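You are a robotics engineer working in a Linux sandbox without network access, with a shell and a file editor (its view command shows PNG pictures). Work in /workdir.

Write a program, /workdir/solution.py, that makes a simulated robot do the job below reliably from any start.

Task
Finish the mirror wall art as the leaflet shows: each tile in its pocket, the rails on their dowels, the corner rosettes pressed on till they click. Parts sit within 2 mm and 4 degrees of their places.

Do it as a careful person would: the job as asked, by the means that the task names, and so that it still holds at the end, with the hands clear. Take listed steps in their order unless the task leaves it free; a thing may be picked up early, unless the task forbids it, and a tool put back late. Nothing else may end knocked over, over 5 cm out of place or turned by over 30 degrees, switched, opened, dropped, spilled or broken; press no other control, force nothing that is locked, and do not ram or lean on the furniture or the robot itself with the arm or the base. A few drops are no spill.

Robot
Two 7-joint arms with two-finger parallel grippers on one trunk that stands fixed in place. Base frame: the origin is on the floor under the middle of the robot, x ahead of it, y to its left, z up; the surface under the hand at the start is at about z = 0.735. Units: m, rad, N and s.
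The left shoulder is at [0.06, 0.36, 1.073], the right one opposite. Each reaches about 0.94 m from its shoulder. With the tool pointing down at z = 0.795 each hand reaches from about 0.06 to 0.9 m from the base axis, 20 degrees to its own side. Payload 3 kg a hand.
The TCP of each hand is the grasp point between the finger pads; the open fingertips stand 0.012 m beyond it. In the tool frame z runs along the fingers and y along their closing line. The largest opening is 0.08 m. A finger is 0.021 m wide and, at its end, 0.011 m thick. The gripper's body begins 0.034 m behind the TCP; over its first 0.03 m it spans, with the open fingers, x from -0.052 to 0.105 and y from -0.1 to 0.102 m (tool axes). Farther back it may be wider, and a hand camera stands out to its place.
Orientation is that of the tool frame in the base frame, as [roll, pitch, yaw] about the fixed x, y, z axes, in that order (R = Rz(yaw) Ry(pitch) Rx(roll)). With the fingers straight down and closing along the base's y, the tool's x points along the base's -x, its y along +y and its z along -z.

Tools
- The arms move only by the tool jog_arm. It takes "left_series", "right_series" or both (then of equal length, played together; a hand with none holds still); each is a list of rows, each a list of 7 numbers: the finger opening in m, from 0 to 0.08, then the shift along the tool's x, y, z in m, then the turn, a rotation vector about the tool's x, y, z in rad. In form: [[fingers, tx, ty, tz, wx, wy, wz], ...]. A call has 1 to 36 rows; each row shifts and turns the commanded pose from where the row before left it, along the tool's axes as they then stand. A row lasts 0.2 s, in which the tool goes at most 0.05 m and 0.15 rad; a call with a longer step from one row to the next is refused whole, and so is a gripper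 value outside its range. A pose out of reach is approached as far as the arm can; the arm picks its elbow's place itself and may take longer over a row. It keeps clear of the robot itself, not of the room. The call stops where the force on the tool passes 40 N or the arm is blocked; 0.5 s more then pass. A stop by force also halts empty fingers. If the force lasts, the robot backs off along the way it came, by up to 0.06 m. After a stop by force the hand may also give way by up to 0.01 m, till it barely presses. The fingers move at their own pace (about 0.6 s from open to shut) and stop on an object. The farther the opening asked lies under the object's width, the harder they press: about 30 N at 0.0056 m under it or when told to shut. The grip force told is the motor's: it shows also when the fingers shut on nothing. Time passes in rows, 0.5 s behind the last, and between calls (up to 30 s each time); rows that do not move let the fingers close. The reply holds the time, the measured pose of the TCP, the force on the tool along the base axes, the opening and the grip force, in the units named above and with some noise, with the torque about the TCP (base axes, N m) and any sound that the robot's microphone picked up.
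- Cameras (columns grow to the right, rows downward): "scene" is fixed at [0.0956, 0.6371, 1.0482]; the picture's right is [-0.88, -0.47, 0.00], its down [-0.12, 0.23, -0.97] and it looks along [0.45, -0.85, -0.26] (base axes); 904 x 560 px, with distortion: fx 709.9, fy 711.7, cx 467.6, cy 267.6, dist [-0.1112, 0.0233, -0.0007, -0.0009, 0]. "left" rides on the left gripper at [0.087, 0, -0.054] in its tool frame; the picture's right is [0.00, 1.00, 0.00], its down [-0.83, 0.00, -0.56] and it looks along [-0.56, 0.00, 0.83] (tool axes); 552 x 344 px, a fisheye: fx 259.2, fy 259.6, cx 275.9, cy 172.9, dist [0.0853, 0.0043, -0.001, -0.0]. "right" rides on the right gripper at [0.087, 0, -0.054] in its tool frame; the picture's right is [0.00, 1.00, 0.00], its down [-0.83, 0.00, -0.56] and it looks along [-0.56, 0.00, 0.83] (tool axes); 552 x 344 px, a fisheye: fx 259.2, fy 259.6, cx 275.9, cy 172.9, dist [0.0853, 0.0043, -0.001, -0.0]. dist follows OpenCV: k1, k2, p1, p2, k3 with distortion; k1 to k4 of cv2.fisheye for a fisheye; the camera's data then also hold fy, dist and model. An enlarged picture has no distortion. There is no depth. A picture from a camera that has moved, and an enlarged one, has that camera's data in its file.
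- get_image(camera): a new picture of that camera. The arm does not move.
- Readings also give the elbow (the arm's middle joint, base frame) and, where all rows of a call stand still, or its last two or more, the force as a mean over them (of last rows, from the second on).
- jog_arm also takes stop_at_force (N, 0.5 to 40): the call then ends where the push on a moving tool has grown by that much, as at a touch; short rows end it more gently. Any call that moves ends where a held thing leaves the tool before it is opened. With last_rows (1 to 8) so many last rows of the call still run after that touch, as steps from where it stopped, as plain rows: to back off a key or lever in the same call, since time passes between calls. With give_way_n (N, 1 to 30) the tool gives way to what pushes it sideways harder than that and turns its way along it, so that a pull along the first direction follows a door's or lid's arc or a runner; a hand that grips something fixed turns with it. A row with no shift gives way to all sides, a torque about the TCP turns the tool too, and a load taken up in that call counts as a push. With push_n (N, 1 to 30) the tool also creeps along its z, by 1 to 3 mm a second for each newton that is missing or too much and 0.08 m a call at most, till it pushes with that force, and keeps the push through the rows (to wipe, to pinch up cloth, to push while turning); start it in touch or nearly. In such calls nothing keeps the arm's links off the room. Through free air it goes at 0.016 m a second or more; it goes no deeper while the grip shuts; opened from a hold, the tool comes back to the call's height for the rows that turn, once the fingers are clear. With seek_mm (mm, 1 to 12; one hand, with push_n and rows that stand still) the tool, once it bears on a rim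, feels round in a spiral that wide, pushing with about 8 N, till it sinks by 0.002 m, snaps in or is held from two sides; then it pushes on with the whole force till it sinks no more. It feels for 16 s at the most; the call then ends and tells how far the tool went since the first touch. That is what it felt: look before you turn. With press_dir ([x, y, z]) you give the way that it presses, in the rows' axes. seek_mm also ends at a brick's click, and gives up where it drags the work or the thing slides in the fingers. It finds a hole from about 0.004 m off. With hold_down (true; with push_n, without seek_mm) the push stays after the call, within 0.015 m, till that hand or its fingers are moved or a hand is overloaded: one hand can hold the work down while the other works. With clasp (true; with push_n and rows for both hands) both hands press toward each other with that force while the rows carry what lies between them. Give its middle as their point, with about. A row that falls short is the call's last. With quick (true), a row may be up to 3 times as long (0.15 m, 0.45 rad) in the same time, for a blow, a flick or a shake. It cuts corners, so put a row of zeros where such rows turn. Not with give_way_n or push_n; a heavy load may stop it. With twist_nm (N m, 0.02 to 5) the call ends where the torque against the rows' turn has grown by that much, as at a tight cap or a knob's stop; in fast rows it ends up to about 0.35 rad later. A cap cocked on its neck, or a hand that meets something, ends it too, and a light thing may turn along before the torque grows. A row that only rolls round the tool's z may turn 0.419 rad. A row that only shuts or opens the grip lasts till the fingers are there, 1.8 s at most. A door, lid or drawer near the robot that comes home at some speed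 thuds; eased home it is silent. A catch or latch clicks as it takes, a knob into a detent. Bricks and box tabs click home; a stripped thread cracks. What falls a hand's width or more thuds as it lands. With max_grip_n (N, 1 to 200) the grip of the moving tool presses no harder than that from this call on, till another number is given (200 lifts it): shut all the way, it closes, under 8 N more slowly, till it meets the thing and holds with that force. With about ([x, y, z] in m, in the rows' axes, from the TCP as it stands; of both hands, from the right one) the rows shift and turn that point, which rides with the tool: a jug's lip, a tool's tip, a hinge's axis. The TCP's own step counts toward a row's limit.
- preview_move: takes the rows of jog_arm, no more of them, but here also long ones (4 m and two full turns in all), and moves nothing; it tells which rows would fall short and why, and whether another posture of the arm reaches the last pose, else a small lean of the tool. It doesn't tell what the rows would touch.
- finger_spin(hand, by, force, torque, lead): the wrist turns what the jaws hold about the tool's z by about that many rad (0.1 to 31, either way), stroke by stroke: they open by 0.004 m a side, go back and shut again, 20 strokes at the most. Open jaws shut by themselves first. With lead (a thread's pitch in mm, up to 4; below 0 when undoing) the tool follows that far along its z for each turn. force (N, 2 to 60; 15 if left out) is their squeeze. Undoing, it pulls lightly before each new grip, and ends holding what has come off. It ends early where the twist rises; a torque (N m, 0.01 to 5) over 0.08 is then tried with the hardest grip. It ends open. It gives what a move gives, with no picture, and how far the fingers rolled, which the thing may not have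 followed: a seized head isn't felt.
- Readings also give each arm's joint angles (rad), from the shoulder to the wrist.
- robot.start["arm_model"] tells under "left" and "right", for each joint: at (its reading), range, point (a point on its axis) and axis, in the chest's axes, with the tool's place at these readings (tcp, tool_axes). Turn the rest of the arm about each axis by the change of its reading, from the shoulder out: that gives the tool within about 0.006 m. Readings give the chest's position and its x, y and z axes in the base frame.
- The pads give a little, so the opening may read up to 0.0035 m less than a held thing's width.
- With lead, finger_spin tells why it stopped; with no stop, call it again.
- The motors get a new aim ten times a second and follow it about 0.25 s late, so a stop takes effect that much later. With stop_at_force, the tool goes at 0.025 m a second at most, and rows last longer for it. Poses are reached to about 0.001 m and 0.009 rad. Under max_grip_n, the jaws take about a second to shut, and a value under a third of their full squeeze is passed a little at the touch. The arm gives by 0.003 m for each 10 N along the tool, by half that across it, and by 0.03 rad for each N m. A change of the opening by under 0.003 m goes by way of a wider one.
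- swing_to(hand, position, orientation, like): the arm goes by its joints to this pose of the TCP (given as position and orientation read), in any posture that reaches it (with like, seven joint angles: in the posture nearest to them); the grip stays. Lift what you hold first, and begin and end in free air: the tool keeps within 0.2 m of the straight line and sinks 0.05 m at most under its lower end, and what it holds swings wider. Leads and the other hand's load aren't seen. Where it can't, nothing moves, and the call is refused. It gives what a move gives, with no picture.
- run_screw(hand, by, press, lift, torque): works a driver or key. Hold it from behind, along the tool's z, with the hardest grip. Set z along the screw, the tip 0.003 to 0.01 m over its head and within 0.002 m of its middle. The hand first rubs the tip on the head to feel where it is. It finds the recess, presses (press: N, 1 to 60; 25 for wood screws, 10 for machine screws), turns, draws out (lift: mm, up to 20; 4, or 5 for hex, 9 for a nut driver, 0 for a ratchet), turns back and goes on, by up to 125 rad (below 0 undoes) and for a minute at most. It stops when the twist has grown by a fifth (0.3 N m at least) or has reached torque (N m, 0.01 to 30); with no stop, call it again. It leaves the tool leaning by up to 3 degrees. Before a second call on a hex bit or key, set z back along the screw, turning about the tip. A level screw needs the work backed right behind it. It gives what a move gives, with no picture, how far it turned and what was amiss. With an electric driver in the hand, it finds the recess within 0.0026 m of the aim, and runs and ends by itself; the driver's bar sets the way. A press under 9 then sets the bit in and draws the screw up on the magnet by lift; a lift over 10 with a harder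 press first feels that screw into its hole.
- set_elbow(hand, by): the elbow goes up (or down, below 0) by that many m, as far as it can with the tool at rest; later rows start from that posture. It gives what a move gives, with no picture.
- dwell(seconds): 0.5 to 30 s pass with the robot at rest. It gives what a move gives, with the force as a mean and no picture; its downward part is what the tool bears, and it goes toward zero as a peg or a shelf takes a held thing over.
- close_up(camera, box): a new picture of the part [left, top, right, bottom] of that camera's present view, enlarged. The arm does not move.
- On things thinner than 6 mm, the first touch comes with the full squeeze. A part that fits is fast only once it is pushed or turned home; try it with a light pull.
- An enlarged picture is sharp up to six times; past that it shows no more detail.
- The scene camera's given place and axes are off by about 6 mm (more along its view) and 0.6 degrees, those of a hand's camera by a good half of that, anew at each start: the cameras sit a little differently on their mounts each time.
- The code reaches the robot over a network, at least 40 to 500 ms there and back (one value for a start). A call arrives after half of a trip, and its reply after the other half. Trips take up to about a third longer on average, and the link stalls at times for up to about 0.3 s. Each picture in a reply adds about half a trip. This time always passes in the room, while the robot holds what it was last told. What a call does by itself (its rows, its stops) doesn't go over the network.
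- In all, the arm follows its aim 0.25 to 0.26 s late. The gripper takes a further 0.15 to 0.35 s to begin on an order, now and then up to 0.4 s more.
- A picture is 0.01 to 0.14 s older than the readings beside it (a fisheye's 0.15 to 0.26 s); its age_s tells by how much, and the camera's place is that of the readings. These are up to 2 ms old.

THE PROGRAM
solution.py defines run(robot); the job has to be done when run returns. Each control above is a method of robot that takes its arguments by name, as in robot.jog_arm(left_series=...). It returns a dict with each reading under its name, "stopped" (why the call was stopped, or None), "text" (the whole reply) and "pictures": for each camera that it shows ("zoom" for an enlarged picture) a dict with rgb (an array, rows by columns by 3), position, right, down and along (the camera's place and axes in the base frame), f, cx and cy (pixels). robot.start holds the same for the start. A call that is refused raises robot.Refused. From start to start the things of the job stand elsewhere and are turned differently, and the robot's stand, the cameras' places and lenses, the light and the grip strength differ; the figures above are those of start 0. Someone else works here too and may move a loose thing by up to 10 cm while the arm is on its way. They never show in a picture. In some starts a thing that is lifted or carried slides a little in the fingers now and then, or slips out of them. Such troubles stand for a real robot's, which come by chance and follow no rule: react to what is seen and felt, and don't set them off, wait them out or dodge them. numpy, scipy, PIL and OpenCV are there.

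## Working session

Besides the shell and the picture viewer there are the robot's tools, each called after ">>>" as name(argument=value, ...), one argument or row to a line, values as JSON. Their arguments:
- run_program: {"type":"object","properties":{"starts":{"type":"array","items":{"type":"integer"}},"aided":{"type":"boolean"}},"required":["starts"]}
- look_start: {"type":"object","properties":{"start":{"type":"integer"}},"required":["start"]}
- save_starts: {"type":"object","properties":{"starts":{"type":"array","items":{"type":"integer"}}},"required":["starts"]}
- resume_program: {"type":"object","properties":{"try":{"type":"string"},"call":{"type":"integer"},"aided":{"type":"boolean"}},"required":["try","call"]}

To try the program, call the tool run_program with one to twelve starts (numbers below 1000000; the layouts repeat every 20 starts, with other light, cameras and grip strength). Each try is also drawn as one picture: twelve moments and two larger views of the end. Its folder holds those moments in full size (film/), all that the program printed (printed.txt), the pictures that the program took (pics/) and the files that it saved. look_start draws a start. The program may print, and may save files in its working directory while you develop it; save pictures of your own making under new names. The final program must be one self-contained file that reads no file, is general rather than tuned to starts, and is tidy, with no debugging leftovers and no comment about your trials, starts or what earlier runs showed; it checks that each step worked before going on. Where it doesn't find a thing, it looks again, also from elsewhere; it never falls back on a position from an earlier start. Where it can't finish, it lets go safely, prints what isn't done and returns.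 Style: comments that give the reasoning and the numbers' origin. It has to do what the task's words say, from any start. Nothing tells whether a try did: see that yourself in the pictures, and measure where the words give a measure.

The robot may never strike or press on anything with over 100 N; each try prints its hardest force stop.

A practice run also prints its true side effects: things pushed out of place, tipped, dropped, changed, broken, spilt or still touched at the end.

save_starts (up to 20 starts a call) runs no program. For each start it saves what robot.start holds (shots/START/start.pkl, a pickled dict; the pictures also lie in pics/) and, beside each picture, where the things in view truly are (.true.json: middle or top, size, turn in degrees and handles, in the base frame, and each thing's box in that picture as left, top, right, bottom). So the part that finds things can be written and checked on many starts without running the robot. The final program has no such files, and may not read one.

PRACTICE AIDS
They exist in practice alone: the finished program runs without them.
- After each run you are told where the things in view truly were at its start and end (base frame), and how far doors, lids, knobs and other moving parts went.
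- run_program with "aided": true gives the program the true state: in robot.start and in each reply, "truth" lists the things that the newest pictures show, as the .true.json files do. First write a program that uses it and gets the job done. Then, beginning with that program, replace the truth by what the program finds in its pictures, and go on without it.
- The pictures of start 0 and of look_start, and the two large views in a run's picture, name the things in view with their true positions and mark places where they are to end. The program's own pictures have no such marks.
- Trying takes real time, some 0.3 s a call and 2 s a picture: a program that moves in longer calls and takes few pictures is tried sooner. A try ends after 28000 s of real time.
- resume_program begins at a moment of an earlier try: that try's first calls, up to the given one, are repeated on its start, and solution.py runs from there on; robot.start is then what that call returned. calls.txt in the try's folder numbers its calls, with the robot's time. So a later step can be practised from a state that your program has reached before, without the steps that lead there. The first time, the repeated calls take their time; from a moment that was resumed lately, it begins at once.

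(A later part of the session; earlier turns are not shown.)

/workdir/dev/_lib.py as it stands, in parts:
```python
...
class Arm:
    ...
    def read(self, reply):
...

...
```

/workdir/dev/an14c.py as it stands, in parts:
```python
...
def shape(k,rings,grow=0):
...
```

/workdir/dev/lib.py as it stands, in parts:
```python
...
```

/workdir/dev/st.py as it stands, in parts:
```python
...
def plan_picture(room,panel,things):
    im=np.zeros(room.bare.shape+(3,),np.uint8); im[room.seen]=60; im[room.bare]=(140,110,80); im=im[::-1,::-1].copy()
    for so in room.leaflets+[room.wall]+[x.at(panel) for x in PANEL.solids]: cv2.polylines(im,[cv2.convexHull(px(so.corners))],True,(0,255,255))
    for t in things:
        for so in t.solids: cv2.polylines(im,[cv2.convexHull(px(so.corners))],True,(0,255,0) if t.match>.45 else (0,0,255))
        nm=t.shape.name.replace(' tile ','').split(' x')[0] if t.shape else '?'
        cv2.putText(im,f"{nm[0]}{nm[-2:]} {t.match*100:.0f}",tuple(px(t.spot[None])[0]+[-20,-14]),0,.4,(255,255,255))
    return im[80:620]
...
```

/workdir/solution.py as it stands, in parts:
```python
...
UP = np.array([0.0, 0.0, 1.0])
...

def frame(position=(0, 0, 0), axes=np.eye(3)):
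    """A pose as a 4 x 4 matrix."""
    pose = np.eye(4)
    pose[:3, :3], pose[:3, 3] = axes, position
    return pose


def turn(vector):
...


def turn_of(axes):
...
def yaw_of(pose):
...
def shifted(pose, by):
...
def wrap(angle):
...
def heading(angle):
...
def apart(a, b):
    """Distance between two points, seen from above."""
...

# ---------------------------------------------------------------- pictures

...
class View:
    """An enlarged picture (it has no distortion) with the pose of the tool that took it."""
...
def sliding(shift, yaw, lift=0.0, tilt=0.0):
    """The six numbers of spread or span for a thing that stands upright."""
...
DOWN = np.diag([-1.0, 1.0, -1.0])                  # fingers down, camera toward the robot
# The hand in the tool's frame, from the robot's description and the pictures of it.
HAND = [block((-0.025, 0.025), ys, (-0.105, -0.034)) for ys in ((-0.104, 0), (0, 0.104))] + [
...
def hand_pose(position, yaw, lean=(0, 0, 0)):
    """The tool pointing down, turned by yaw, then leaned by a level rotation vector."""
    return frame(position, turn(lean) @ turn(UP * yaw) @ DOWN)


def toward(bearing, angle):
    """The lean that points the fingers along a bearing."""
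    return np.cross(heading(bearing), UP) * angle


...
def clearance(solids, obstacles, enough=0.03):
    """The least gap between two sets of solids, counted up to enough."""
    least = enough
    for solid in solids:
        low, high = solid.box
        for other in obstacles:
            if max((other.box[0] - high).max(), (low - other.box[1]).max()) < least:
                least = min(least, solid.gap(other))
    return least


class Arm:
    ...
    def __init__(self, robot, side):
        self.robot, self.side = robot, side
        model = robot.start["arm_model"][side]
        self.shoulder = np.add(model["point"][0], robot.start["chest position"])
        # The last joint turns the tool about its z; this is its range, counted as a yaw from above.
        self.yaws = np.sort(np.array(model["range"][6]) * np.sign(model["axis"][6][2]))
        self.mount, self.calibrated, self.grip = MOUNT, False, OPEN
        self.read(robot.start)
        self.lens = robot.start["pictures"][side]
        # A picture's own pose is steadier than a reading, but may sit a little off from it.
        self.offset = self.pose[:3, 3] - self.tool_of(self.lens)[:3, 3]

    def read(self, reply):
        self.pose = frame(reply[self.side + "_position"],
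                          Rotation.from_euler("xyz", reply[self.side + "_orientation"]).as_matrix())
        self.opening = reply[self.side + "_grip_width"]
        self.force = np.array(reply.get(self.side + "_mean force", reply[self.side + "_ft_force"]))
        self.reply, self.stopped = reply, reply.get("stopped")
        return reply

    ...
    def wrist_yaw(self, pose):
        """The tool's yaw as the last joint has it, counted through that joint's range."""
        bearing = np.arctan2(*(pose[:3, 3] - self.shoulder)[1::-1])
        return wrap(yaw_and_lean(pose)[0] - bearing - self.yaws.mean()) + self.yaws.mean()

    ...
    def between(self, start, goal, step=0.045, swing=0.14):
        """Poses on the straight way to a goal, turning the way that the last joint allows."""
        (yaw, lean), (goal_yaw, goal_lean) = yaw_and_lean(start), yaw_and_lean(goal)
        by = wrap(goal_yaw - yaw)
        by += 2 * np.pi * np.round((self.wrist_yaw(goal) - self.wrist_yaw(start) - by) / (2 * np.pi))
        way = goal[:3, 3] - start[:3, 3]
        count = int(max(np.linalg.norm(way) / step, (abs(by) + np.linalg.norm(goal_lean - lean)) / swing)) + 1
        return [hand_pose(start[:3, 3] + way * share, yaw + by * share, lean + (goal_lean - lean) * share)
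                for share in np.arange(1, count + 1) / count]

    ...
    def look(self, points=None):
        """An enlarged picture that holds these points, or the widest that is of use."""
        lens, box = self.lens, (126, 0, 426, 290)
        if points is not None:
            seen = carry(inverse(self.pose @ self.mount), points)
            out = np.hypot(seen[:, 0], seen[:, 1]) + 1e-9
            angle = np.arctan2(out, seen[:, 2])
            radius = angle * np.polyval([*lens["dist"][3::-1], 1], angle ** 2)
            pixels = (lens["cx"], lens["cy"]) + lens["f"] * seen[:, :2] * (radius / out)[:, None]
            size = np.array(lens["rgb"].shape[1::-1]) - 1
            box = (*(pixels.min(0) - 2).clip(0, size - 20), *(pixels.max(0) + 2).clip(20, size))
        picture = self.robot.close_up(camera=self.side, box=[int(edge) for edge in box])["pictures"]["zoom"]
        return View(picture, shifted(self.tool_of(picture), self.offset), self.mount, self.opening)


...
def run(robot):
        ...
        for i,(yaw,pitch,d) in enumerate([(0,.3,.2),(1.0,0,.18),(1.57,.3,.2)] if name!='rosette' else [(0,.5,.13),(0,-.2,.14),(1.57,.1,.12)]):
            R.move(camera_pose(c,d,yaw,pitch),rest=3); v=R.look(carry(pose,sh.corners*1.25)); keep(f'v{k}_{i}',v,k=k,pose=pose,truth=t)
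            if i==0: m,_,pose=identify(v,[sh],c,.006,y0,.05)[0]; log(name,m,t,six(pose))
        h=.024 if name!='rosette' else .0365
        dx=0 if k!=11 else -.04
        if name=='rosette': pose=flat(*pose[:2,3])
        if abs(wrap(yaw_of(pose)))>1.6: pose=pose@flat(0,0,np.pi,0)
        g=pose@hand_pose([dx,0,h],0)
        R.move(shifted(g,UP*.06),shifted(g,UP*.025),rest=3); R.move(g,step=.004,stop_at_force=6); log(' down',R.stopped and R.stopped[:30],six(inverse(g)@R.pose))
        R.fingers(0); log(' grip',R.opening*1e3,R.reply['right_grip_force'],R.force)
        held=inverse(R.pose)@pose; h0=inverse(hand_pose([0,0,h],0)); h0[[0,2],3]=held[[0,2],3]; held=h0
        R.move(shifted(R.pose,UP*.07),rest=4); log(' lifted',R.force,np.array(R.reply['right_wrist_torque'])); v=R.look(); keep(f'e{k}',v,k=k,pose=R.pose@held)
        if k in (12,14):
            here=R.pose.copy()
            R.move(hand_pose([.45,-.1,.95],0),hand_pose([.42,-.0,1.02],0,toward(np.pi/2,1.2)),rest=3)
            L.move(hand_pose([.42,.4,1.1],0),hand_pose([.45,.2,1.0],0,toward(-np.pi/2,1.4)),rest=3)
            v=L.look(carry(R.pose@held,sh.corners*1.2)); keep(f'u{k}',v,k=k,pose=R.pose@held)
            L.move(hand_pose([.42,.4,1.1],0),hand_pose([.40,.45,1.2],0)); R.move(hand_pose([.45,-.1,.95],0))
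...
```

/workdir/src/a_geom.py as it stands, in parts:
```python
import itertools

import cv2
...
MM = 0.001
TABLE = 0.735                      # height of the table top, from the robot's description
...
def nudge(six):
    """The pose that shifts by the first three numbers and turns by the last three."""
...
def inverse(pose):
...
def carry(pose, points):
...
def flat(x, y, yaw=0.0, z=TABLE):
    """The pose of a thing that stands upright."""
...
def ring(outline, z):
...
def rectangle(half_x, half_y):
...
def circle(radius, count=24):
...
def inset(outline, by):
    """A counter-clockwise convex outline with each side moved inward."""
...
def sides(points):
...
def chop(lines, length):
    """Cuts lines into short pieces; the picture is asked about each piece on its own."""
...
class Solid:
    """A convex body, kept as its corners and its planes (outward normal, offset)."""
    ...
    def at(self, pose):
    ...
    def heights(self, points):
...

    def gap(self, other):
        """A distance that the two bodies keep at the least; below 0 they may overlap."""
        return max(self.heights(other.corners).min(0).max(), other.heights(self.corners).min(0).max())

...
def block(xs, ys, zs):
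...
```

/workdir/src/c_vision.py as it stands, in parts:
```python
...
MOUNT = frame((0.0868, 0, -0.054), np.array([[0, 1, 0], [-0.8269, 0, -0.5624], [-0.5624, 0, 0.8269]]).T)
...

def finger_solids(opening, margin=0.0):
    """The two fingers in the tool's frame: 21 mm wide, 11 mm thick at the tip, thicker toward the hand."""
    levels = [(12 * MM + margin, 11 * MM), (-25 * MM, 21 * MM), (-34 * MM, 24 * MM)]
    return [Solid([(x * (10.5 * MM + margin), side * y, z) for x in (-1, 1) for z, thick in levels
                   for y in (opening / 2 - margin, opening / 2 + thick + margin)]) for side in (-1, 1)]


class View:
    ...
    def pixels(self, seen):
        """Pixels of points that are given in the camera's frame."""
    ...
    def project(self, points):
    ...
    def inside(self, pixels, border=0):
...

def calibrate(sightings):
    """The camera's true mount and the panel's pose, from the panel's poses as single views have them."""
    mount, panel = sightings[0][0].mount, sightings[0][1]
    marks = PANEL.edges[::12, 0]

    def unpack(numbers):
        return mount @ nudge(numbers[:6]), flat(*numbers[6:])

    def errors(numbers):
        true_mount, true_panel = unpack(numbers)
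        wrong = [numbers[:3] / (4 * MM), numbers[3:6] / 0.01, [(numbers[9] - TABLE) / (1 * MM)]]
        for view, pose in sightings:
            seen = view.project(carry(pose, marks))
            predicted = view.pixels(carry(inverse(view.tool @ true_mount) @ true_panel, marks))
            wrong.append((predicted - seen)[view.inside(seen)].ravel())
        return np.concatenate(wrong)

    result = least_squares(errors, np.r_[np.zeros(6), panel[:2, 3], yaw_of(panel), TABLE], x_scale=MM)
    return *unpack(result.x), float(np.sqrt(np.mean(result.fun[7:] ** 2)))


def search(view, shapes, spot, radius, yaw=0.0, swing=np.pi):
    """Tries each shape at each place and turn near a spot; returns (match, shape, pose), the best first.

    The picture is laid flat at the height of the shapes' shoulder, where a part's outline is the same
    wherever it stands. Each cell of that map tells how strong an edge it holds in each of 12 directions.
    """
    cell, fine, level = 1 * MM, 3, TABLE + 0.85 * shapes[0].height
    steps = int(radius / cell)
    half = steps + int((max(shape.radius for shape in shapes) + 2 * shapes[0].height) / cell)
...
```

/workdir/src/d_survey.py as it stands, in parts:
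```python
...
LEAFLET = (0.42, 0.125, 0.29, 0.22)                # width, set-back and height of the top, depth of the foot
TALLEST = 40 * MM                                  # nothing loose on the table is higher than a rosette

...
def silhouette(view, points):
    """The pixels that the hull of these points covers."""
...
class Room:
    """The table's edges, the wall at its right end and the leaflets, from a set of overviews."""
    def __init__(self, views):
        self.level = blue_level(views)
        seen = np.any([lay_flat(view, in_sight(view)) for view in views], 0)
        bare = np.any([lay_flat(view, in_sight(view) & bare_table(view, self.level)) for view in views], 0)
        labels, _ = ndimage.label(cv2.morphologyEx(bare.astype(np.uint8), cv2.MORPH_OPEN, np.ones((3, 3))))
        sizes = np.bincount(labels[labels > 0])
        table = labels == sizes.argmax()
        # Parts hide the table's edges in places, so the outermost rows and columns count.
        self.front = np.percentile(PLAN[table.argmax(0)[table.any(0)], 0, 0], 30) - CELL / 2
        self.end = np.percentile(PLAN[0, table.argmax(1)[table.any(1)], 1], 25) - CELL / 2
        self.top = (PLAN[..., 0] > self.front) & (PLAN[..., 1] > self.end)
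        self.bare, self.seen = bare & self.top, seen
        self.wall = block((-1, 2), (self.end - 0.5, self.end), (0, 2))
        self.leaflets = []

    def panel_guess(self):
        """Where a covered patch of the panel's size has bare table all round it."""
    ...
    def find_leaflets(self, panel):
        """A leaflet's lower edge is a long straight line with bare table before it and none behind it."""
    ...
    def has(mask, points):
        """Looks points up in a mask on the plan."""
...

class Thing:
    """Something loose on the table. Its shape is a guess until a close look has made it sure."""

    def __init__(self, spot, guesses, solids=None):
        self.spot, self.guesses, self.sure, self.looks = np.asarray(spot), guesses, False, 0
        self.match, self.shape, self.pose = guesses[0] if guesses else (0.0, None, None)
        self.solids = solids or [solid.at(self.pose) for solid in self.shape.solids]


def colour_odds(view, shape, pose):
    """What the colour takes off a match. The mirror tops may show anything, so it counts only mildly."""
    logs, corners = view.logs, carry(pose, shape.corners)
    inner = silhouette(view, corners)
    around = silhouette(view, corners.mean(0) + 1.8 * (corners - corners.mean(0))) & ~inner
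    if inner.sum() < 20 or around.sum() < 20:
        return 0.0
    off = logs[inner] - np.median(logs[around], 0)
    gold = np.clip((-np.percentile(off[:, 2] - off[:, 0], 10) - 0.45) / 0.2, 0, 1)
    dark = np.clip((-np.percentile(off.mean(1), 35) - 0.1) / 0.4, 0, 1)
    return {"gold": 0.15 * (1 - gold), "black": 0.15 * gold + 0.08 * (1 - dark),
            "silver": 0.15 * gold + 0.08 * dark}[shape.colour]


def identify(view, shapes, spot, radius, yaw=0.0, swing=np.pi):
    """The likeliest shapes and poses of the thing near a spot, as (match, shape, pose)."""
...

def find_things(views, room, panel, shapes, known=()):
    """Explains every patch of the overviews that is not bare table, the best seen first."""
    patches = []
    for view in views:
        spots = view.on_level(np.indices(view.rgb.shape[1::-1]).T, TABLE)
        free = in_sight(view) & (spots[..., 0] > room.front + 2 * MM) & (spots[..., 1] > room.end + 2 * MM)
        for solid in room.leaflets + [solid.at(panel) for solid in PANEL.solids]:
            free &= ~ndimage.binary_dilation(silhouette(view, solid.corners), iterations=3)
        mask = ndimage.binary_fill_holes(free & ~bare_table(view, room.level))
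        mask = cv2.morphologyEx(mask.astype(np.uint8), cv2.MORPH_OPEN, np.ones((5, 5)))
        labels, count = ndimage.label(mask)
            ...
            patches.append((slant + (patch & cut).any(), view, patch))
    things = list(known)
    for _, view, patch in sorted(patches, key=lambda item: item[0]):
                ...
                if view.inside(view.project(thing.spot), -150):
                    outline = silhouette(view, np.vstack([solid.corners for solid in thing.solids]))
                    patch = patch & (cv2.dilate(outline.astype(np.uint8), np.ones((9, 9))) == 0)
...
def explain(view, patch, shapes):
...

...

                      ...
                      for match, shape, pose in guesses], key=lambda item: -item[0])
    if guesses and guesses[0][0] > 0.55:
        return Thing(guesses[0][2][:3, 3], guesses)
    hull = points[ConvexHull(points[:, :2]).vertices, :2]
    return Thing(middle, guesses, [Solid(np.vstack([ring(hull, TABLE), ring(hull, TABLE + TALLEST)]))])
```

```bash
cd /workdir
cat > src/b_kit.py <<'E'
# ---------------------------------------------------------------- the kit
# All measures of the kit, in mm, are taken from calibrated close-ups of its parts. The panel's
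# frame has its origin under the panel's middle, x along its length and z up, as the leaflet draws it.

BASE, FACE = (149, 109, 8), (125, 85, 21.4)         # half length, half width, height
POCKET_FLOOR, PLAY = 16, 0.6                       # the play is on each side of a tile
ROW_TURN = np.radians(12)
# Leaflet step, colour, the row's offset and width, then the pocket's middle along the row,
# its length at half width, and the slant of its two ends in degrees.
TILES = [
    (2, "silver", 0, 30, -76.45, 40.6, 25, -25),
    (2, "gold", 0, 30, -26.06, 51.7, -25, 11),
    (2, "silver", 0, 30, 24.05, 39.6, 11, -31),
    (2, "black", 0, 30, 72.4, 48.65, -31, 18),
    (3, "gold", 42, 20, -73.05, 37.7, -27, 31),
    (3, "black", 42, 20, -34.05, 31.7, 31, -21.5),
    (3, "silver", 42, 20, 10.0, 47.65, -22, 35),
    (4, "black", -43, 24, -15.0, 45.8, -30, 18.5),
    (4, "silver", -43, 24, 28.6, 32.6, 18.5, 40),
    (4, "gold", -43, 24, 71.55, 44.8, 40, -22),
]
# Every part has a 1.5 mm bevel at its foot that leads it in; from above it is never seen.
TILE_RINGS = [(0, 1.5), (0, 12.4), (1.6, 14)]      # inset and height
RAIL_RINGS = [(9, 1.6), (9, 19.2), (5.4, 22)]      # half width and height
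LONG_RAIL, SHORT_RAIL = 243, 163
STUD = (136, 96)                                   # the rails' dowels stand on the lines between the studs
ROSETTE_RINGS = [[(13, 1), (13, 23.3)],            # radius and height: stem, cap and gem
                 [(18, 23.3), (18, 31.5), (16.5, 33)],
                 [(13.4, 34.6), (7.8, 38.2)]]
# How far above its seat a part first meets the pocket's rim, the dowels or the stud.
ENTRY = {"tile": 5.4 * MM, "rail": 10 * MM, "rosette": 14 * MM}


class Model:
    """A thing's shape: the edges that a picture can show, and the solids that it fills."""

    def __init__(self, edges, solids, faint=3.0):
        self.edges, self.solids = edges, solids
        self.faint = faint                         # the slope of colour, per pixel, that counts as half an edge


class Shape(Model):
    """One sort of part, with its origin under its middle and x along its length."""

    def __init__(self, kind, name, colour, layers, period):
        layers = [[points * MM for points in rings] for rings in layers]
        solids = [Solid(np.vstack(rings)) for rings in layers]
        lines = [line for rings in layers for points in rings for line in sides(points)]
        if period:
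            lines += [line for lower, upper in zip(layers[0], layers[0][1:]) for line in zip(lower, upper)]
            lines = [line for line in lines if solids[0].bends_at(np.mean(line, 0))]
        super().__init__(chop(lines, (3.5 if kind == "tile" else 5) * MM), solids)
        self.kind, self.name, self.colour = kind, name, colour
        self.period = period                       # the turn after which it looks the same, 0 if round
        self.corners = np.vstack([solid.corners for solid in solids])
        self.width, self.height = np.ptp(self.corners[:, 1]), self.corners[:, 2].max()
        self.radius = np.hypot(*self.corners[:, :2].T).max()
        self.hull = column(self.corners, 0, self.height)


class Seat:
    """A place on the panel, the shape that belongs there and the leaflet's step that puts it there."""

    def __init__(self, step, shape, pose):
        self.step, self.shape, self.pose = step, shape, pose


def build_kit():
    """The panel's model and its seats in the leaflet's order."""
    seats, lines = [], []
    for step, colour, offset, width, middle, length, left, right in TILES:
        half, slants = width / 2 + PLAY, np.tan(np.radians([left, right]))
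        pocket = np.array([[-length / 2 - half * slants[0], -half], [length / 2 - half * slants[1], -half],
                           [length / 2 + half * slants[1], half], [-length / 2 + half * slants[0], half]])
        rings = [ring(inset(pocket, PLAY + by), z) for by, z in TILE_RINGS]
        tile = Shape("tile", f"{colour} tile {np.ptp(rings[0][:, 0]):.0f} x {width}", colour, [rings], 2 * np.pi)
        pose = flat(0, 0, ROW_TURN, 0) @ flat(middle * MM, offset * MM, 0, POCKET_FLOOR * MM)
        seats.append(Seat(step, tile, pose))
        lines += sides(carry(pose, ring(pocket, FACE[2] - POCKET_FLOOR) * MM))
    for name, length, (x, y), yaw in (("long rail", LONG_RAIL, (0, STUD[1]), 0),
                                      ("short rail", SHORT_RAIL, (STUD[0], 0), np.pi / 2)):
        rail = Shape("rail", name, "gold", [[ring(rectangle(length / 2, half), z) for half, z in RAIL_RINGS]], np.pi)
        seats += [Seat(5, rail, flat(side * x * MM, side * y * MM, yaw, BASE[2] * MM)) for side in (1, -1)]
    rosette = Shape("rosette", "rosette", "gold", [[ring(circle(r), z) for r, z in rings] for rings in ROSETTE_RINGS], 0)
    seats += [Seat(6, rosette, flat(x * MM, y * MM, 0, BASE[2] * MM)) for x, y in rectangle(*STUD)]
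    slabs = [[ring(rectangle(x, y), z) * MM for z in (0, top)] for x, y, top in (BASE, FACE)]
    lines += sides(slabs[1][1]) + sides(slabs[0][1]) + sides(slabs[0][0])
    return Model(chop(lines, 7 * MM), [Solid(np.vstack(rings)) for rings in slabs], faint=7.0), seats


PANEL, SEATS = build_kit()
SHAPES = list(dict.fromkeys(seat.shape for seat in SEATS))


def panel_with(seats):
    """The model of the panel with the parts in these seats."""
    return Model(np.vstack([PANEL.edges] + [carry(seat.pose, seat.shape.edges[::2]) for seat in seats]),
                 PANEL.solids + [solid.at(seat.pose) for seat in seats for solid in seat.shape.solids], PANEL.faint)

E
python3 - <<'E'
s=open('/workdir/src/a_geom.py').read()
s=s.replace("import itertools\n","import functools\nimport itertools\n")
s=s.replace('''    def gap(self, other):''','''    def bends_at(self, point):
        """Whether a point of the surface lies on an edge."""
        return np.ptp(self.planes[np.abs(self.heights(point)) < 1e-6, :3], axis=0).max() > 0.01

    def gap(self, other):''')
s=s.rstrip('\n')+'''


def column(points, bottom, top):
    """The upright solid that stands on the outline of these points."""
    outline = points[ConvexHull(points[:, :2]).vertices, :2]
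    return Solid(np.vstack([ring(outline, bottom), ring(outline, top)]))


'''
open('/workdir/src/a_geom.py','w').write(s)

s=open('/workdir/src/c_vision.py').read()
s=s.replace('''def finger_solids(opening, margin=0.0):''','''@functools.lru_cache
def finger_solids(opening, margin=0.0):''')
a=s.index('def calibrate'); b=s.index('def search')
s=s[:a]+'''def calibrate(sightings, panel, doubt):
    """The camera's true mount and the panel's pose, from the panel's poses as single views have them.

    doubt tells how far off the given pose of the panel may be. Also returns the error left, in pixels.
    """
    marks = PANEL.edges[::12, 0]

    def unpack(numbers):
        return MOUNT @ nudge(numbers[:6]), panel @ flat(*numbers[6:], z=0)

    def errors(numbers):
        true_mount, true_panel = unpack(numbers)
        wrong = [numbers / np.repeat([4 * MM, 0.01, doubt], 3)]
        for view, pose in sightings:
            seen = view.project(carry(pose, marks))
            predicted = view.pixels(carry(inverse(view.tool @ true_mount) @ true_panel, marks))
            wrong.append((predicted - seen)[view.inside(seen)].ravel())
        return np.concatenate(wrong)

    result = least_squares(errors, np.zeros(9), x_scale=MM)
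    return *unpack(result.x), float(np.sqrt(np.mean(result.fun[9:] ** 2)))


'''+s[b:]
open('/workdir/src/c_vision.py','w').write(s)

s=open('/workdir/src/d_survey.py').read()
a=s.index('class Thing'); b=s.index('def colour_odds')
s=s[:a]+'''class Thing:
    """Something loose. Its shape is a guess until a close look has settled it; None is no part of ours."""

    def __init__(self, guesses, solid=None):
        self.guesses, self.settled, self.looks = guesses, False, 0
        self.match, self.shape, self.pose = guesses[0] if guesses else (0.0, None, None)
        self.solid = solid or self.shape.hull.at(self.pose)

    @property
    def spot(self):
        return self.solid.corners.mean(0)

    def stands_at(self, pose):
        self.pose, self.solid = pose, self.shape.hull.at(pose)


'''+s[b:]
s=s.replace("outline = silhouette(view, np.vstack([solid.corners for solid in thing.solids]))","outline = silhouette(view, thing.solid.corners)")
s=s.replace('''    if guesses and guesses[0][0] > 0.55:
        return Thing(guesses[0][2][:3, 3], guesses)
    hull = points[ConvexHull(points[:, :2]).vertices, :2]
    return Thing(middle, guesses, [Solid(np.vstack([ring(hull, TABLE), ring(hull, TABLE + TALLEST)]))])''','''    return Thing(guesses, None if guesses and guesses[0][0] > GOOD else column(points, TABLE, TABLE + TALLEST))''')
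s=s.replace('''def find_things(views, room, panel, shapes, known=()):''','''def find_things(views, room, panel, shapes):''').replace("things = list(known)","things = []")
s=s.replace('''TALLEST = 40 * MM ''','''GOOD = 0.55                                        # a part's own shape matches by 0.65 to 0.95, others by less
TALLEST = 40 * MM ''')
s=s.replace('''        self.wall = block((-1, 2), (self.end - 0.5, self.end), (0, 2))''','''        self.wall = block((-1, 2), (-2, self.end - 2 * MM), (0, 2))       # the table stands 2 mm off it''')
open('/workdir/src/d_survey.py','w').write(s)
E
cd dev; sed -i 's/t.solids: cv2/[t.solid]: cv2/' st.py; time python3 st.py 0 1 3 8 22 24 25 26 27 29 31 32 33 34 35 36 | cut -c1-200
```

```text
0 front 0.309 end -0.639 level 0.08 panel err 3.1 0.6 24 3.2 21.9
1 front 0.260 end -0.689 level 0.09 panel err 1.8 -0.0 29 3.2 17.6
     silver tile 50 x 30: 13mm [(np.float64(0.53), 'silver tile 50 x 30'), (np.float64(0.46), 'silver tile 53 x 30'), (np.float64(0.3), 'black tile 61 x 30')]
     silver tile 45 x 24: 8mm [(np.float32(0.69), 'silver tile 45 x 24'), (np.float64(0.43), 'silver tile 57 x 20'), (np.float64(0.42), 'black tile 40 x 20')]
3 front 0.360 end -0.639 level -0.02 panel err 1.2 0.6 23 2.6 15.2
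     silver tile 53 x 30: 4mm [(np.float32(0.66), 'silver tile 50 x 30'), (np.float32(0.66), 'silver tile 53 x 30'), (np.float32(0.49), 'black tile 55 x 24')]
8 front 0.407 end -0.687 level -0.05 panel err 1.6 1.0 28 2.3 17.5
     gold tile 58 x 24: 4mm [(np.float64(0.46), 'silver tile 57 x 20'), (np.float64(0.4), 'gold tile 58 x 24'), (np.float64(0.34), 'black tile 40 x 20')]
22 front 0.360 end -0.638 level 0.04 panel err 0.7 1.0 25 2.1 14.7
24 front 0.212 end -0.638 level -0.04 panel err 2.3 -0.2 30 3.5 21.2
     silver tile 50 x 30: 8mm [(np.float32(0.7), 'silver tile 50 x 30'), (np.float32(0.67), 'silver tile 53 x 30'), (np.float64(0.46), 'black tile 61 x 30')]
25 front 0.360 end -0.638 level 0.03 panel err 2.4 -0.1 26 3.1 21.7
     black tile 55 x 24: 9mm [(np.float64(0.45), 'black tile 55 x 24'), (np.float64(0.34), 'gold tile 58 x 24'), (np.float64(0.3), 'black tile 61 x 30')]
     silver tile 45 x 24: 9mm [(np.float32(0.55), 'silver tile 45 x 24'), (np.float32(0.39), 'black tile 40 x 20'), (np.float64(0.34), 'silver tile 57 x 20')]
26 front 0.210 end -0.588 level -0.05 panel err 2.7 1.5 25 2.7 14.4
     gold tile 60 x 30: 3mm [(np.float64(0.48), 'black tile 61 x 30'), (np.float64(0.41), 'silver tile 50 x 30'), (np.float64(0.4), 'gold tile 60 x 30')]
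     black tile 61 x 30: 5mm [(np.float32(0.67), 'silver tile 53 x 30'), (np.float32(0.65), 'silver tile 50 x 30'), (np.float32(0.64), 'black tile 55 x 24')]
     long rail: 12mm [(np.float32(0.53), 'long rail'), (np.float64(0.37), 'short rail')]
27 front 0.261 end -0.638 level -0.05 panel err 1.1 -0.5 26 2.2 14.0
29 front 0.159 end -0.638 level 0.07 panel err 1.0 -0.3 31 2.1 16.7
     gold tile 60 x 30: 9mm [(np.float64(0.6), 'gold tile 60 x 30'), (np.float64(0.37), 'silver tile 50 x 30'), (np.float64(0.34), 'black tile 61 x 30')]
31 front 0.207 end -0.590 level 0.00 panel err 4.0 0.4 26 2.3 14.6
     silver tile 50 x 30: 8mm [(np.float32(0.73), 'silver tile 50 x 30'), (np.float32(0.65), 'silver tile 53 x 30'), (np.float32(0.53), 'black tile 61 x 30')]
     long rail: 25mm [(np.float32(0.54), 'long rail'), (np.float64(0.3), 'short rail')]
32 front 0.209 end -0.590 level -0.07 panel err 1.3 1.0 26 2.2 15.8
     gold tile 47 x 20: 11mm [(np.float32(0.66), 'gold tile 47 x 20'), (np.float64(0.46), 'gold tile 58 x 24'), (np.float64(0.4), 'black tile 40 x 20')]
     silver tile 57 x 20: 11mm [(np.float32(0.54), 'silver tile 57 x 20'), (np.float64(0.33), 'black tile 40 x 20'), (np.float64(0.31), 'gold tile 47 x 20')]
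     silver tile 53 x 30: 8mm [(np.float32(0.73), 'silver tile 53 x 30'), (np.float32(0.67), 'silver tile 50 x 30'), (np.float64(0.44), 'black tile 61 x 30')]
     gold tile 60 x 30: 13mm [(np.float32(0.7), 'gold tile 60 x 30'), (np.float64(0.48), 'silver tile 53 x 30'), (np.float32(0.46), 'black tile 61 x 30')]
     silver tile 50 x 30: 10mm [(np.float32(0.75), 'silver tile 50 x 30'), (np.float32(0.68), 'silver tile 53 x 30'), (np.float64(0.48), 'black tile 61 x 30')]
     black tile 61 x 30: 11mm [(np.float32(0.65), 'black tile 61 x 30'), (np.float32(0.63), 'silver tile 53 x 30'), (np.float32(0.63), 'silver tile 50 x 30')]
     silver tile 45 x 24: 12mm [(np.float32(0.64), 'silver tile 45 x 24'), (np.float64(0.52), 'black tile 40 x 20'), (np.float64(0.38), 'gold tile 47 x 20')]
     gold tile 58 x 24: 13mm [(np.float32(0.72), 'gold tile 58 x 24'), (np.float64(0.68), 'gold tile 47 x 20'), (np.float64(0.55), 'silver tile 57 x 20')]
33 front 0.210 end -0.588 level 0.00 panel err 2.3 -0.1 23 2.3 15.1
34 front 0.210 end -0.588 level 0.01 panel err 2.9 0.2 28 2.6 17.9
35 front 0.261 end -0.639 level 0.01 panel err 1.3 1.2 25 2.3 17.9
     gold tile 60 x 30: 4mm [(np.float64(0.55), 'black tile 61 x 30'), (np.float64(0.49), 'silver tile 50 x 30'), (np.float64(0.46), 'gold tile 60 x 30')]
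     gold tile 58 x 24: 2mm [(np.float64(0.58), 'silver tile 57 x 20'), (np.float64(0.44), 'gold tile 58 x 24'), (np.float64(0.34), 'silver tile 45 x 24')]
36 front 0.311 end -0.687 level -0.03 panel err 0.7 1.5 27 2.1 17.2
     gold tile 47 x 20: 3mm [(np.float64(0.36), 'black tile 40 x 20'), (np.float64(0.26), 'gold tile 47 x 20'), (np.float64(0.25), 'gold tile 58 x 24')]
     black tile 55 x 24: 5mm [(np.float32(0.65), 'silver tile 53 x 30'), (np.float32(0.62), 'black tile 55 x 24'), (np.float32(0.51), 'gold tile 58 x 24')]
real	5m21.011s
user	5m16.177s
sys	0m9.410s
```

```bash
cd /workdir; cat > src/e_arm.py <<'E'


# ---------------------------------------------------------------- the arms

OPEN, TIP = 0.08, 12 * MM                          # widest opening; fingertips beyond the TCP
DOWN = np.diag([-1.0, 1.0, -1.0])                  # fingers down, camera toward the robot
# The hand in the tool's frame, from the robot's description and the pictures of it.
HAND = [block((-0.025, 0.025), ys, (-0.105, -0.034)) for ys in ((-0.104, 0), (0, 0.104))] + [
    block((-0.052, 0), (-0.017, 0.017), (-0.08, -0.043)),                       # box opposite the camera
    Solid([(x, y, z) for y in (-0.016, 0.016)                                   # camera and its bracket
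           for x, z in ((0.106, -0.066), (0.091, -0.046), (0.084, -0.081), (0.02, -0.055), (0.02, -0.105))]),
    block((-0.044, 0.044), (-0.09, 0.044), (-0.16, -0.105)),                    # flange
    column(ring(circle(0.07, 8), 0), -0.28, -0.16),                             # wrist
]


class Trouble(Exception):
    """A step did not go as planned, so the table has to be looked at anew."""


def hand_solids(tool, opening):
    return [solid.at(tool) for solid in HAND + finger_solids(opening)]


def hand_pose(position, yaw, lean=(0, 0, 0)):
    """The tool pointing down, turned by yaw, then leaned by a level rotation vector."""
    return frame(position, turn(lean) @ turn(UP * yaw) @ DOWN)


def toward(bearing, angle):
    """The lean that points the fingers along a bearing."""
    return np.cross(heading(bearing), UP) * angle


def yaw_and_lean(pose):
    axis = np.cross(pose[:3, 2], UP)
    lean = axis / np.sinc(np.arccos(np.clip(-pose[2, 2], -1, 1)) / np.pi)
    return yaw_of(turn(-lean) @ pose[:3, :3] @ DOWN), lean


def camera_pose(target, distance, yaw, pitch):
    """The tool's pose at which its camera looks at a point from a distance; at pitch 0.6, straight down."""
    pose = hand_pose((0, 0, 0), yaw, toward(yaw + np.pi, pitch))
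    return shifted(pose, target - carry(pose @ MOUNT, (0, 0, distance)))


def clearance(solids, obstacles, enough):
    """The least gap between two sets of solids, counted up to enough."""
    least, (lows, highs) = enough, np.array([other.box for other in obstacles]).swapaxes(0, 1)
    for solid in solids:
        for near in np.flatnonzero(np.maximum(lows - solid.box[1], solid.box[0] - highs).max(1) < least):
            least = min(least, solid.gap(obstacles[near]))
    return least


class Arm:
    """One arm: its newest readings, its moves, its camera, and the thing that it holds."""

    def __init__(self, robot, side):
        self.robot, self.side = robot, side
        model = robot.start["arm_model"][side]
        self.shoulder = np.add(model["point"][0], robot.start["chest position"])
        # The last joint turns the tool about its z; this is its range, counted as a yaw from above.
        self.yaws = np.sort(np.array(model["range"][6]) * np.sign(model["axis"][6][2]))
        self.mount, self.grip = MOUNT, OPEN
        self.load = self.held = None               # the thing in the hand, and its pose in the tool's frame
        self.read(robot.start)
        self.lens = robot.start["pictures"][side]
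        # A picture's own pose is steadier than a reading, but may sit a little off from it.
        self.offset = self.position - self.tool_of(self.lens)[:3, 3]

    def read(self, reply):
        self.pose = frame(reply[self.side + "_position"],
                          Rotation.from_euler("xyz", reply[self.side + "_orientation"]).as_matrix())
        self.opening = reply[self.side + "_grip_width"]
        self.heard = str(reply.get("heard", ""))

    @property
    def position(self):
        return self.pose[:3, 3]

    def bearing(self, point):
        return np.arctan2(*(point - self.shoulder)[1::-1])

    def wrist_yaw(self, pose):
        """The tool's yaw as the last joint has it, counted through that joint's range."""
        return wrap(yaw_and_lean(pose)[0] - self.bearing(pose[:3, 3]) - self.yaws.mean()) + self.yaws.mean()

    def strain(self, pose):
        """0 for a pose that is easily reached, 1 and more for one that is out of reach.

        By the arm's model the wrist joints meet 0.207 m behind the TCP and 0.088 m to its side, and the
        stretched arm is 0.719 m long. The elbow's swing, which the arm chooses itself, uses up
        to 0.5 rad of the last joint's range.
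        """
        back = self.shoulder - carry(pose, (0, 0, -0.207))
        along = back @ pose[:3, 2]
        slack = 0.719 - np.hypot(along, np.sqrt(back @ back - along ** 2) - 0.088)
        spare = np.abs(self.yaws - self.wrist_yaw(pose)).min()
        return max(0.0, 1 - (slack - 0.012) / 0.03, 1 - (spare - 0.1) / 0.6)

    def between(self, start, goal, step=0.045, swing=0.14):
        """Poses on the straight way to a goal, turning the way that the last joint allows."""
        (yaw, lean), (goal_yaw, goal_lean) = yaw_and_lean(start), yaw_and_lean(goal)
        by = wrap(goal_yaw - yaw)
        if abs(by) > 0.2:
            by += 2 * np.pi * np.round((self.wrist_yaw(goal) - self.wrist_yaw(start) - by) / (2 * np.pi))
        way = goal[:3, 3] - start[:3, 3]
        count = int(max(np.linalg.norm(way) / step, (abs(by) + np.linalg.norm(goal_lean - lean)) / swing)) + 1
        return [hand_pose(start[:3, 3] + way * share, yaw + by * share, lean + (goal_lean - lean) * share)
                for share in np.arange(1, count + 1) / count]

    def rows(self, goals, step=0.045, swing=0.14):
        """The rows that lead from the present pose through the goals."""
        poses = [self.pose]
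        for goal in goals:
            poses += self.between(poses[-1], goal, step, swing)
        steps = [inverse(a) @ b for a, b in zip(poses, poses[1:])]
        return [[float(value) for value in (self.grip, *by[:3, 3], *turn_of(by))] for by in steps]

    def can_follow(self, goals):
        """Asks the robot, which moves nothing for it."""
        try:
            reply = self.robot.preview_move(**{self.side + "_series": self.rows(goals, 0.3, 1.0)})
        except self.robot.Refused:
            return False
        return self.side + " hand would fall short" not in reply

    def jog(self, rows, **options):
        """Plays rows; returns whether they were stopped. A stop that was not asked for is trouble."""
        for first in range(0, len(rows), 36):
            reply = self.robot.jog_arm(**{self.side + "_series": rows[first:first + 36]}, **options)
            self.read(reply)
            if self.load and self.opening < self.load.shape.width - 6 * MM:     # the pads give 3.5 mm at most
                name, self.load = self.load.shape.name, None
                raise Trouble(f"the {name} is not in the hand")
            if reply["stopped"] and "stop_at_force" not in options:
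                raise Trouble(f"the {self.side} arm {reply['stopped']}")
            if reply["stopped"]:
                return True
        return False

    def move(self, *goals, step=0.045, rest=2):
        """Goes through the goals. The arm runs 0.25 s late: a row of rest keeps it from cutting a corner."""
        self.jog(self.rows([goal for goal in goals for _ in range(2)] + [goals[-1]] * (rest - 1), step))

    def lower(self, depth, force, step=1 * MM):
        """Goes straight down, slowly; returns whether a touch ended it."""
        return self.jog(self.rows([shifted(self.pose, -UP * depth)], step), stop_at_force=force)

    def settle(self, goal):
        """The arm takes its aim in steps of 1 mm and 0.009 rad, so half a diagonal of that is the best to ask for."""
        for _ in range(4):
            error = inverse(self.pose) @ goal
            if np.linalg.norm(error[:2, 3]) < 0.7 * MM and abs(error[2, 3]) < 0.8 * MM and abs(turn_of(error)[2]) < 0.006:
                return
            self.move(goal, rest=1)
        if np.linalg.norm(goal[:3, 3] - self.position) > 4 * MM:
            raise Trouble(f"the {self.side} arm falls short")

    def fingers(self, opening):
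        self.grip = float(np.clip(opening, 0, OPEN))
        self.jog(self.rows([self.pose] * 3))

    @staticmethod
    def tool_of(picture):
        axes = turn(turn_of(np.column_stack([picture[key] for key in ("right", "down", "along")])))
        return frame(picture["position"], axes) @ inverse(MOUNT)

    def look(self, points=None):
        """An enlarged picture that holds these points, or the widest that is of use."""
        lens, box = self.lens, (126, 0, 426, 290)
        if points is not None:
            seen = carry(inverse(self.pose @ self.mount), points)
            out = np.hypot(seen[:, 0], seen[:, 1]) + 1e-9
            angle = np.arctan2(out, seen[:, 2])
            radius = angle * np.polyval([*lens["dist"][3::-1], 1], angle ** 2)
            pixels = (lens["cx"], lens["cy"]) + lens["f"] * seen[:, :2] * (radius / out)[:, None]
            size = np.array(lens["rgb"].shape[1::-1]) - 1
            box = (*(pixels.min(0) - 2).clip(0, size - 20), *(pixels.max(0) + 2).clip(20, size))
        picture = self.robot.close_up(camera=self.side, box=[int(edge) for edge in box])["pictures"]["zoom"]
        return View(picture, shifted(self.tool_of(picture), self.offset), self.mount, self.opening)
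E
cat > src/f_plan.py <<'E'


# ---------------------------------------------------------------- planning

CRUISE = TABLE + 0.06                              # clears a rosette on the panel by 14 mm
HOVER = 0.03                                       # the last look before a grasp is from this far above it
# Fingertips above a part's foot: as low as the panel's face and the rails allow when the part is seated.
TIPS = {"tile": 6.2 * MM, "rail": 12 * MM, "rosette": 24 * MM}
SLIDING = 0.45                                     # friction of the parts on the table, felt while dragging one


def grips(shape, ferrying):
    """The tool's poses in a part's frame, each with a cost. The fingers close across the parallel sides.

    A part that is only moved on the table may be taken lower down and with a leaning hand, for reach.
    """
    yaws = np.arange(0, 2 * np.pi, np.pi if shape.period else np.pi / 8)
    alongs = {"tile": (0, 5, -5), "rail": (0, 12, -12, 24, -24), "rosette": (0,)}[shape.kind]
    tips = 3 * MM if ferrying and shape.kind != "rosette" else TIPS[shape.kind]
    for yaw, along, lean in itertools.product(yaws, alongs, (0, 0.25, -0.25, 0.5, -0.5) if ferrying else (0,)):
        tool = hand_pose((along * MM, 0, 0), yaw, toward(yaw, lean))
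        lowest = carry(tool, finger_solids(0)[0].corners)[:, 2].min()
        yield 3 * abs(along) * MM / shape.radius + 2 * abs(lean), shifted(tool, UP * (tips - lowest))


class Bench:
    """What is known of the table, and the ways to move in it. Nothing in here moves the robot."""

    def __init__(self):
        self.room = self.panel = None
        self.things, self.filled = [], []

    def fixtures(self):
        return [self.room.wall] + self.room.leaflets

    def loose(self, but=None):
        return [thing.solid for thing in self.things if thing is not but]

    def built(self):
        """The panel and the parts on it."""
        return ([solid.at(self.panel) for solid in PANEL.solids] +
                [seat.shape.hull.at(self.panel @ seat.pose) for seat in self.filled])

    def obstacles(self, but=None):
        return self.fixtures() + self.loose(but) + self.built() + [self.room.slab]

    def margin(self, solids, obstacles):
        """The room to spare, up to 4 mm. The arm is good to 1.5 mm; wall and leaflets are known to 3 mm."""
        return min(clearance(solids, self.fixtures(), 8.5 * MM) - 3 * MM, clearance(solids, obstacles, 5.5 * MM)) - 1.5 * MM

    def route(self, arm, start, goal, load=(), but=None):
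        """Up, across and down. The hand turns on the way, or else at a place where it has room to."""
        body, obstacles = HAND + finger_solids(OPEN) + list(load), self.obstacles(but)
        first, last = (shifted(pose, UP * max(0.0, CRUISE - min(solid.at(pose).box[0][2] for solid in body)))
                       for pose in (start, goal))
        height = max(first[2, 3], last[2, 3])
        places = [last[:3, 3], first[:3, 3], (first + last)[:3, 3] / 2, (0.42, -0.2, height + 0.03)]
        best = -np.inf, None
        for stops in [[]] + [[frame((*place[:2], max(height, place[2])), pose[:3, :3]) for pose in (first, last)]
                             for place in places]:
            way = [first, *stops, last]
            poses = [pose for a, b in zip(way, way[1:]) for pose in arm.between(a, b, 0.03, 0.2)]
            room = min(clearance([solid.at(pose) for solid in body], obstacles, 0.012) for pose in poses)
            room -= 0.004 * (max(map(arm.strain, poses)) > max(1, arm.strain(first), arm.strain(last)))
            if room > best[0] + 1 * MM:
                best = room, way
            if room >= 0.012:
                break
        return best[1] + [goal]

    def vantages(self, arm, target, radius, yaw=None):
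        """Poses from which the camera has a thing of this size in sight, the nearest and steepest first."""
        yaw, obstacles = arm.bearing(target) if yaw is None else yaw, self.obstacles()
        for farther, (by, pitch) in itertools.product((0, 0.06, 0.14), (
                (0, 0.3), (0.6, 0.1), (-0.6, 0.1), (0, 0.0), (1.3, 0.1), (-1.3, 0.1), (0, -0.25))):
            pose = camera_pose(target, 0.15 + radius + farther, yaw + by, pitch)
            if arm.strain(pose) < 0.5 and clearance(hand_solids(pose, OPEN), obstacles, 0.015) >= 0.015:
                yield pose

    def picks(self, arm, thing, pose, ferrying=False):
        """The ways to take a thing that stands at a pose, as (cost, grip, opening), the best first."""
        found, obstacles = [], self.obstacles(thing)
        for cost, grip in grips(thing.shape, ferrying):
            strain = arm.strain(pose @ grip)
            for spare in (12 * MM, 6 * MM) if strain < 1 else ():
                opening = thing.shape.width + spare
                margin = self.margin(hand_solids(pose @ grip, opening), obstacles)
                if margin > 0:
                    found.append((cost + strain - (margin + spare / 3) / (4 * MM), grip, opening))
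                    break
        return sorted(found, key=lambda item: item[0])

    def onto_seats(self, arm, thing, pose):
        """The ways from a pose straight to an empty seat, as (cost, grip, opening, goal, seat), the best first."""
        shape, found, obstacles = thing.shape, [], self.loose(thing) + [self.room.slab]
        seats = [seat for seat in SEATS if seat.shape is shape and seat not in self.filled]
        picks = self.picks(arm, thing, pose)[:6]
        for (cost, grip, opening), seat, yaw in itertools.product(
                picks, seats, np.arange(0, 6.28, shape.period or np.pi / 4)):
            goal = self.panel @ seat.pose @ flat(0, 0, yaw, 0)
            strain = arm.strain(goal @ grip)
            margin = self.margin(hand_solids(goal @ grip, shape.width + 5 * MM), obstacles) if strain < 1 else 0
            if margin > 0:
                turning = abs(arm.wrist_yaw(goal @ grip) - arm.wrist_yaw(pose @ grip))
                found.append((cost + strain - margin / (4 * MM) + 0.1 * turning, grip, opening, goal, seat))
        return sorted(found, key=lambda item: item[0])

    def on_table(self, thing, pose):
        """Whether the thing would stand well within the table's edges and off everything else."""
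        hull = thing.shape.hull.at(pose)
        return (self.room.has(self.room.inland, hull.corners).all() and
                clearance([hull], self.fixtures() + self.loose(thing) + self.built(), 0.012) >= 0.012)

    def onto_table(self, arm, setter, thing):
        """The ways to stand a thing where the setter can take it to its seat; they have no seat themselves."""
        picks, obstacles = self.picks(arm, thing, thing.pose, True)[:4], self.obstacles(thing)
        spots = [thing.pose[:2, 3], *itertools.product(np.arange(0.26, 0.68, 0.03), np.arange(-0.5, 0.25, 0.03))]
        yaws = yaw_of(thing.pose) + np.array([0, 1, -1, 2, -2, 3, -3, 4]) * np.pi / 4
        for spot, yaw in itertools.product(sorted(spots, key=lambda spot: apart(spot, thing.spot)), yaws) if picks else ():
            goal = flat(*spot, yaw)
            if not self.on_table(thing, goal):
                continue
            ways = [(cost, grip, opening, goal, None) for cost, grip, opening in picks if arm.strain(goal @ grip) < 0.3
                    and self.margin(hand_solids(goal @ grip, opening), obstacles) > 0]
            if ways and any(max(setter.strain(goal @ way[1]), setter.strain(way[3] @ way[1])) < 0.3
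                            for way in self.onto_seats(setter, thing, goal)):
                yield ways[0]

    def drags(self, arm, thing):
        """Ways to pull a thing out with the shut fingertips on its top, as (tool at the touch, shifts on the way).

        The hand leans the way that it pulls, which keeps it off the wall and adds to its reach.
        """
        shape, pose, obstacles = thing.shape, thing.pose, self.obstacles(thing)
        middle = np.array([0.45, arm.shoulder[1] * 0.4, 0])
        inward = np.arctan2(*(middle - pose[:3, 3])[1::-1])
        ways = yaw_of(pose) + np.array([1, -1]) * np.pi / 2 if shape.kind == "rail" else inward + np.arange(12) * np.pi / 6
        ways = sorted(ways, key=lambda way: abs(wrap(way - inward)))
        behinds = {"tile": (2,), "rail": (3, 1, -1), "rosette": (5,)}[shape.kind]
        for way, length in itertools.product(ways, (0.09, 0.06, 0.03)):
            for behind, lean, yaw in itertools.product(behinds, (0.2, 0.35, 0.5, 0.6, 0.7), (way + np.pi, way)):
                # A narrow thing would tip under a straight pull; a zigzag keeps the force's line within its foot.
                share = 0.7 * (shape.width / 2 + (behind - 1.5) * MM) / (SLIDING * shape.height)
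                legs = 1 if share >= 1 or shape.kind != "rail" else 2 * round(length / 0.03)
                aside = heading(way + np.pi / 2) * length / legs * np.sqrt(max(0.0, share ** -2 - 1)) * (legs > 1)
                shifts = [heading(way) * length * leg / legs + aside * (leg % 2) for leg in range(1, legs + 1)]
                tool = hand_pose((0, 0, 0), yaw, toward(way + np.pi, lean))
                edge = carry(tool, [(-10.5 * MM, 0, TIP), (10.5 * MM, 0, TIP)])
                tool = shifted(tool, carry(pose, UP * shape.height) - heading(way) * behind * MM - edge[edge[:, 2].argmin()])
                if arm.strain(tool) >= 1 or clearance(hand_solids(tool, 0), obstacles, 0.01) < 2.5 * MM:
                    continue
                passed = [shift * part for shift in shifts for part in ((1,) if legs > 1 else (0.3, 0.6, 1))]
                if self.on_table(thing, shifted(pose, shifts[-1])) and all(
                        arm.strain(shifted(tool, shift)) < 1 and
                        clearance(hand_solids(shifted(tool, shift), 0), obstacles, 0.01) > 2.5 * MM and
                        clearance([shape.hull.at(shifted(pose, shift))], obstacles[:-1], 0.01) > 2 * MM
                        for shift in passed):
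                    yield tool, shifts
                    break
E
cat > src/g_job.py <<'E'


# ---------------------------------------------------------------- the job

PARKING = {"left": (0.40, 0.45, 1.2), "right": (0.40, -0.40, 1.2)}     # high up, each on its own side
PANEL_FOUND = 0.62                                 # the panel matches by 0.7 to 0.95, a wrong pose by 0.55 at most


def around(pose, half_x, half_y, z=0.0):
    """The corners of a patch to take a picture of."""
    return carry(pose, ring(rectangle(half_x, half_y), z))


class Job(Bench):
    """The right hand sets all parts; the left only fetches what lies out of the right's reach."""

    def __init__(self, robot):
        super().__init__()
        self.left, self.right = Arm(robot, "left"), Arm(robot, "right")
        self.working, self.surveys = self.left, 0

    # ---- getting about

    def travel(self, arm, goal, rest=2):
        if arm is not self.working:
            self.park(self.working)
            self.working = arm
        if self.room is None:                      # nothing is known yet, but the hands start high above it all
            return arm.move(goal, rest=rest)
        load = [arm.load.shape.hull.at(arm.held)] if arm.load else []
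        arm.move(*self.route(arm, arm.pose, goal, load, arm.load), rest=rest)

    def park(self, arm):
        self.travel(arm, hand_pose(PARKING[arm.side], 0))

    def look_at(self, arm, pose, radius, skip=0, yaw=None):
        """A picture of the patch round a pose; with skip, from another place than before."""
        poses = list(itertools.islice(self.vantages(arm, pose[:3, 3], radius, yaw), skip + 1))
        if not poses:
            raise Trouble("there is no place to look from")
        arm.grip = OPEN
        self.travel(arm, poses[skip % len(poses)], rest=3)
        return arm.look(carry(pose, ring(circle(radius, 8), 0.01)))

    # ---- finding things

    def survey(self):
        """Looks over the whole table from six places, a little others each time, and finds all that is on it."""
        arm, views = self.right, []
        arm.grip, off = OPEN, 0.025 * heading(2.4 * self.surveys) * bool(self.surveys)
        self.surveys += 1
        for x, pitch, ys in ((0.52, 0.1, (-0.41, -0.16, 0.14)), (0.38, 0.38, (0.14, -0.16, -0.41))):
            for y in ys:
                pose = hand_pose((0, 0, 0), 0, toward(np.pi, pitch))
                self.travel(arm, shifted(pose, off + (x, y, 1.16) - carry(pose, MOUNT[:3, 3])), rest=3)
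                views.append(arm.look())
        self.room = Room(views)
        known, self.panel = self.panel, self.room.panel_guess()
        self.room.find_leaflets(self.panel)
        self.find_panel([self.panel, self.panel @ flat(0, 0, np.pi, 0)] + ([] if known is None else [known]))
        if arm.mount is MOUNT:
            self.calibrate(arm, ((1.57, 0.1, 0.26), (0, 0.1, 0.22), (0, 0.55, 0.3), (-1.3, 0.45, 0.26)), 1.0)
            for view in views:
                view.mount = arm.mount
            self.room = Room(views)
        self.room.find_leaflets(self.panel)
        self.things = find_things(views, self.room, panel_with(self.filled), self.panel, self.wanted())

    def wanted(self):
        return [shape for shape in SHAPES if any(seat.shape is shape and seat not in self.filled for seat in SEATS)]

    def find_panel(self, guesses):
        """Its outline is the same when turned by a half; only the pockets tell which way round it lies."""
        for skip in range(3):
            view = self.look_at(self.right, self.panel, 0.17, skip, yaw=0.0)
            spread = sliding(0.01, 0.05, 0.01, 0.02) if self.right.mount is MOUNT else sliding(0.01, 0.05)
            pose, match = max((fit_pose(view, panel_with(self.filled), guess, spread, sliding(0.015, 0.04, 1.6 * spread[2]))
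                               for guess in guesses), key=lambda fit: fit[1])
            if match > PANEL_FOUND:
                self.panel = flat(*pose[:2, 3], yaw_of(pose))
                return
        raise Trouble("the panel is not found")

    def calibrate(self, arm, angles, doubt):
        """Finds how the camera really sits on the hand, from views of the panel at several yaws and pitches."""
        sightings, model, arm.grip = [], panel_with(self.filled), OPEN
        for yaw, pitch, distance in angles:
            self.travel(arm, camera_pose(self.panel[:3, 3] + UP * 0.02, distance, yaw, pitch), rest=4)
            view = arm.look(around(self.panel, 0.135, 0.1, 0.02))
            pose, match = fit_pose(view, model, self.panel, sliding(0.01, 0.05, 0.01, 0.02), sliding(0.015, 0.03, 0.016))
            if match > PANEL_FOUND:
                sightings.append((view, pose))
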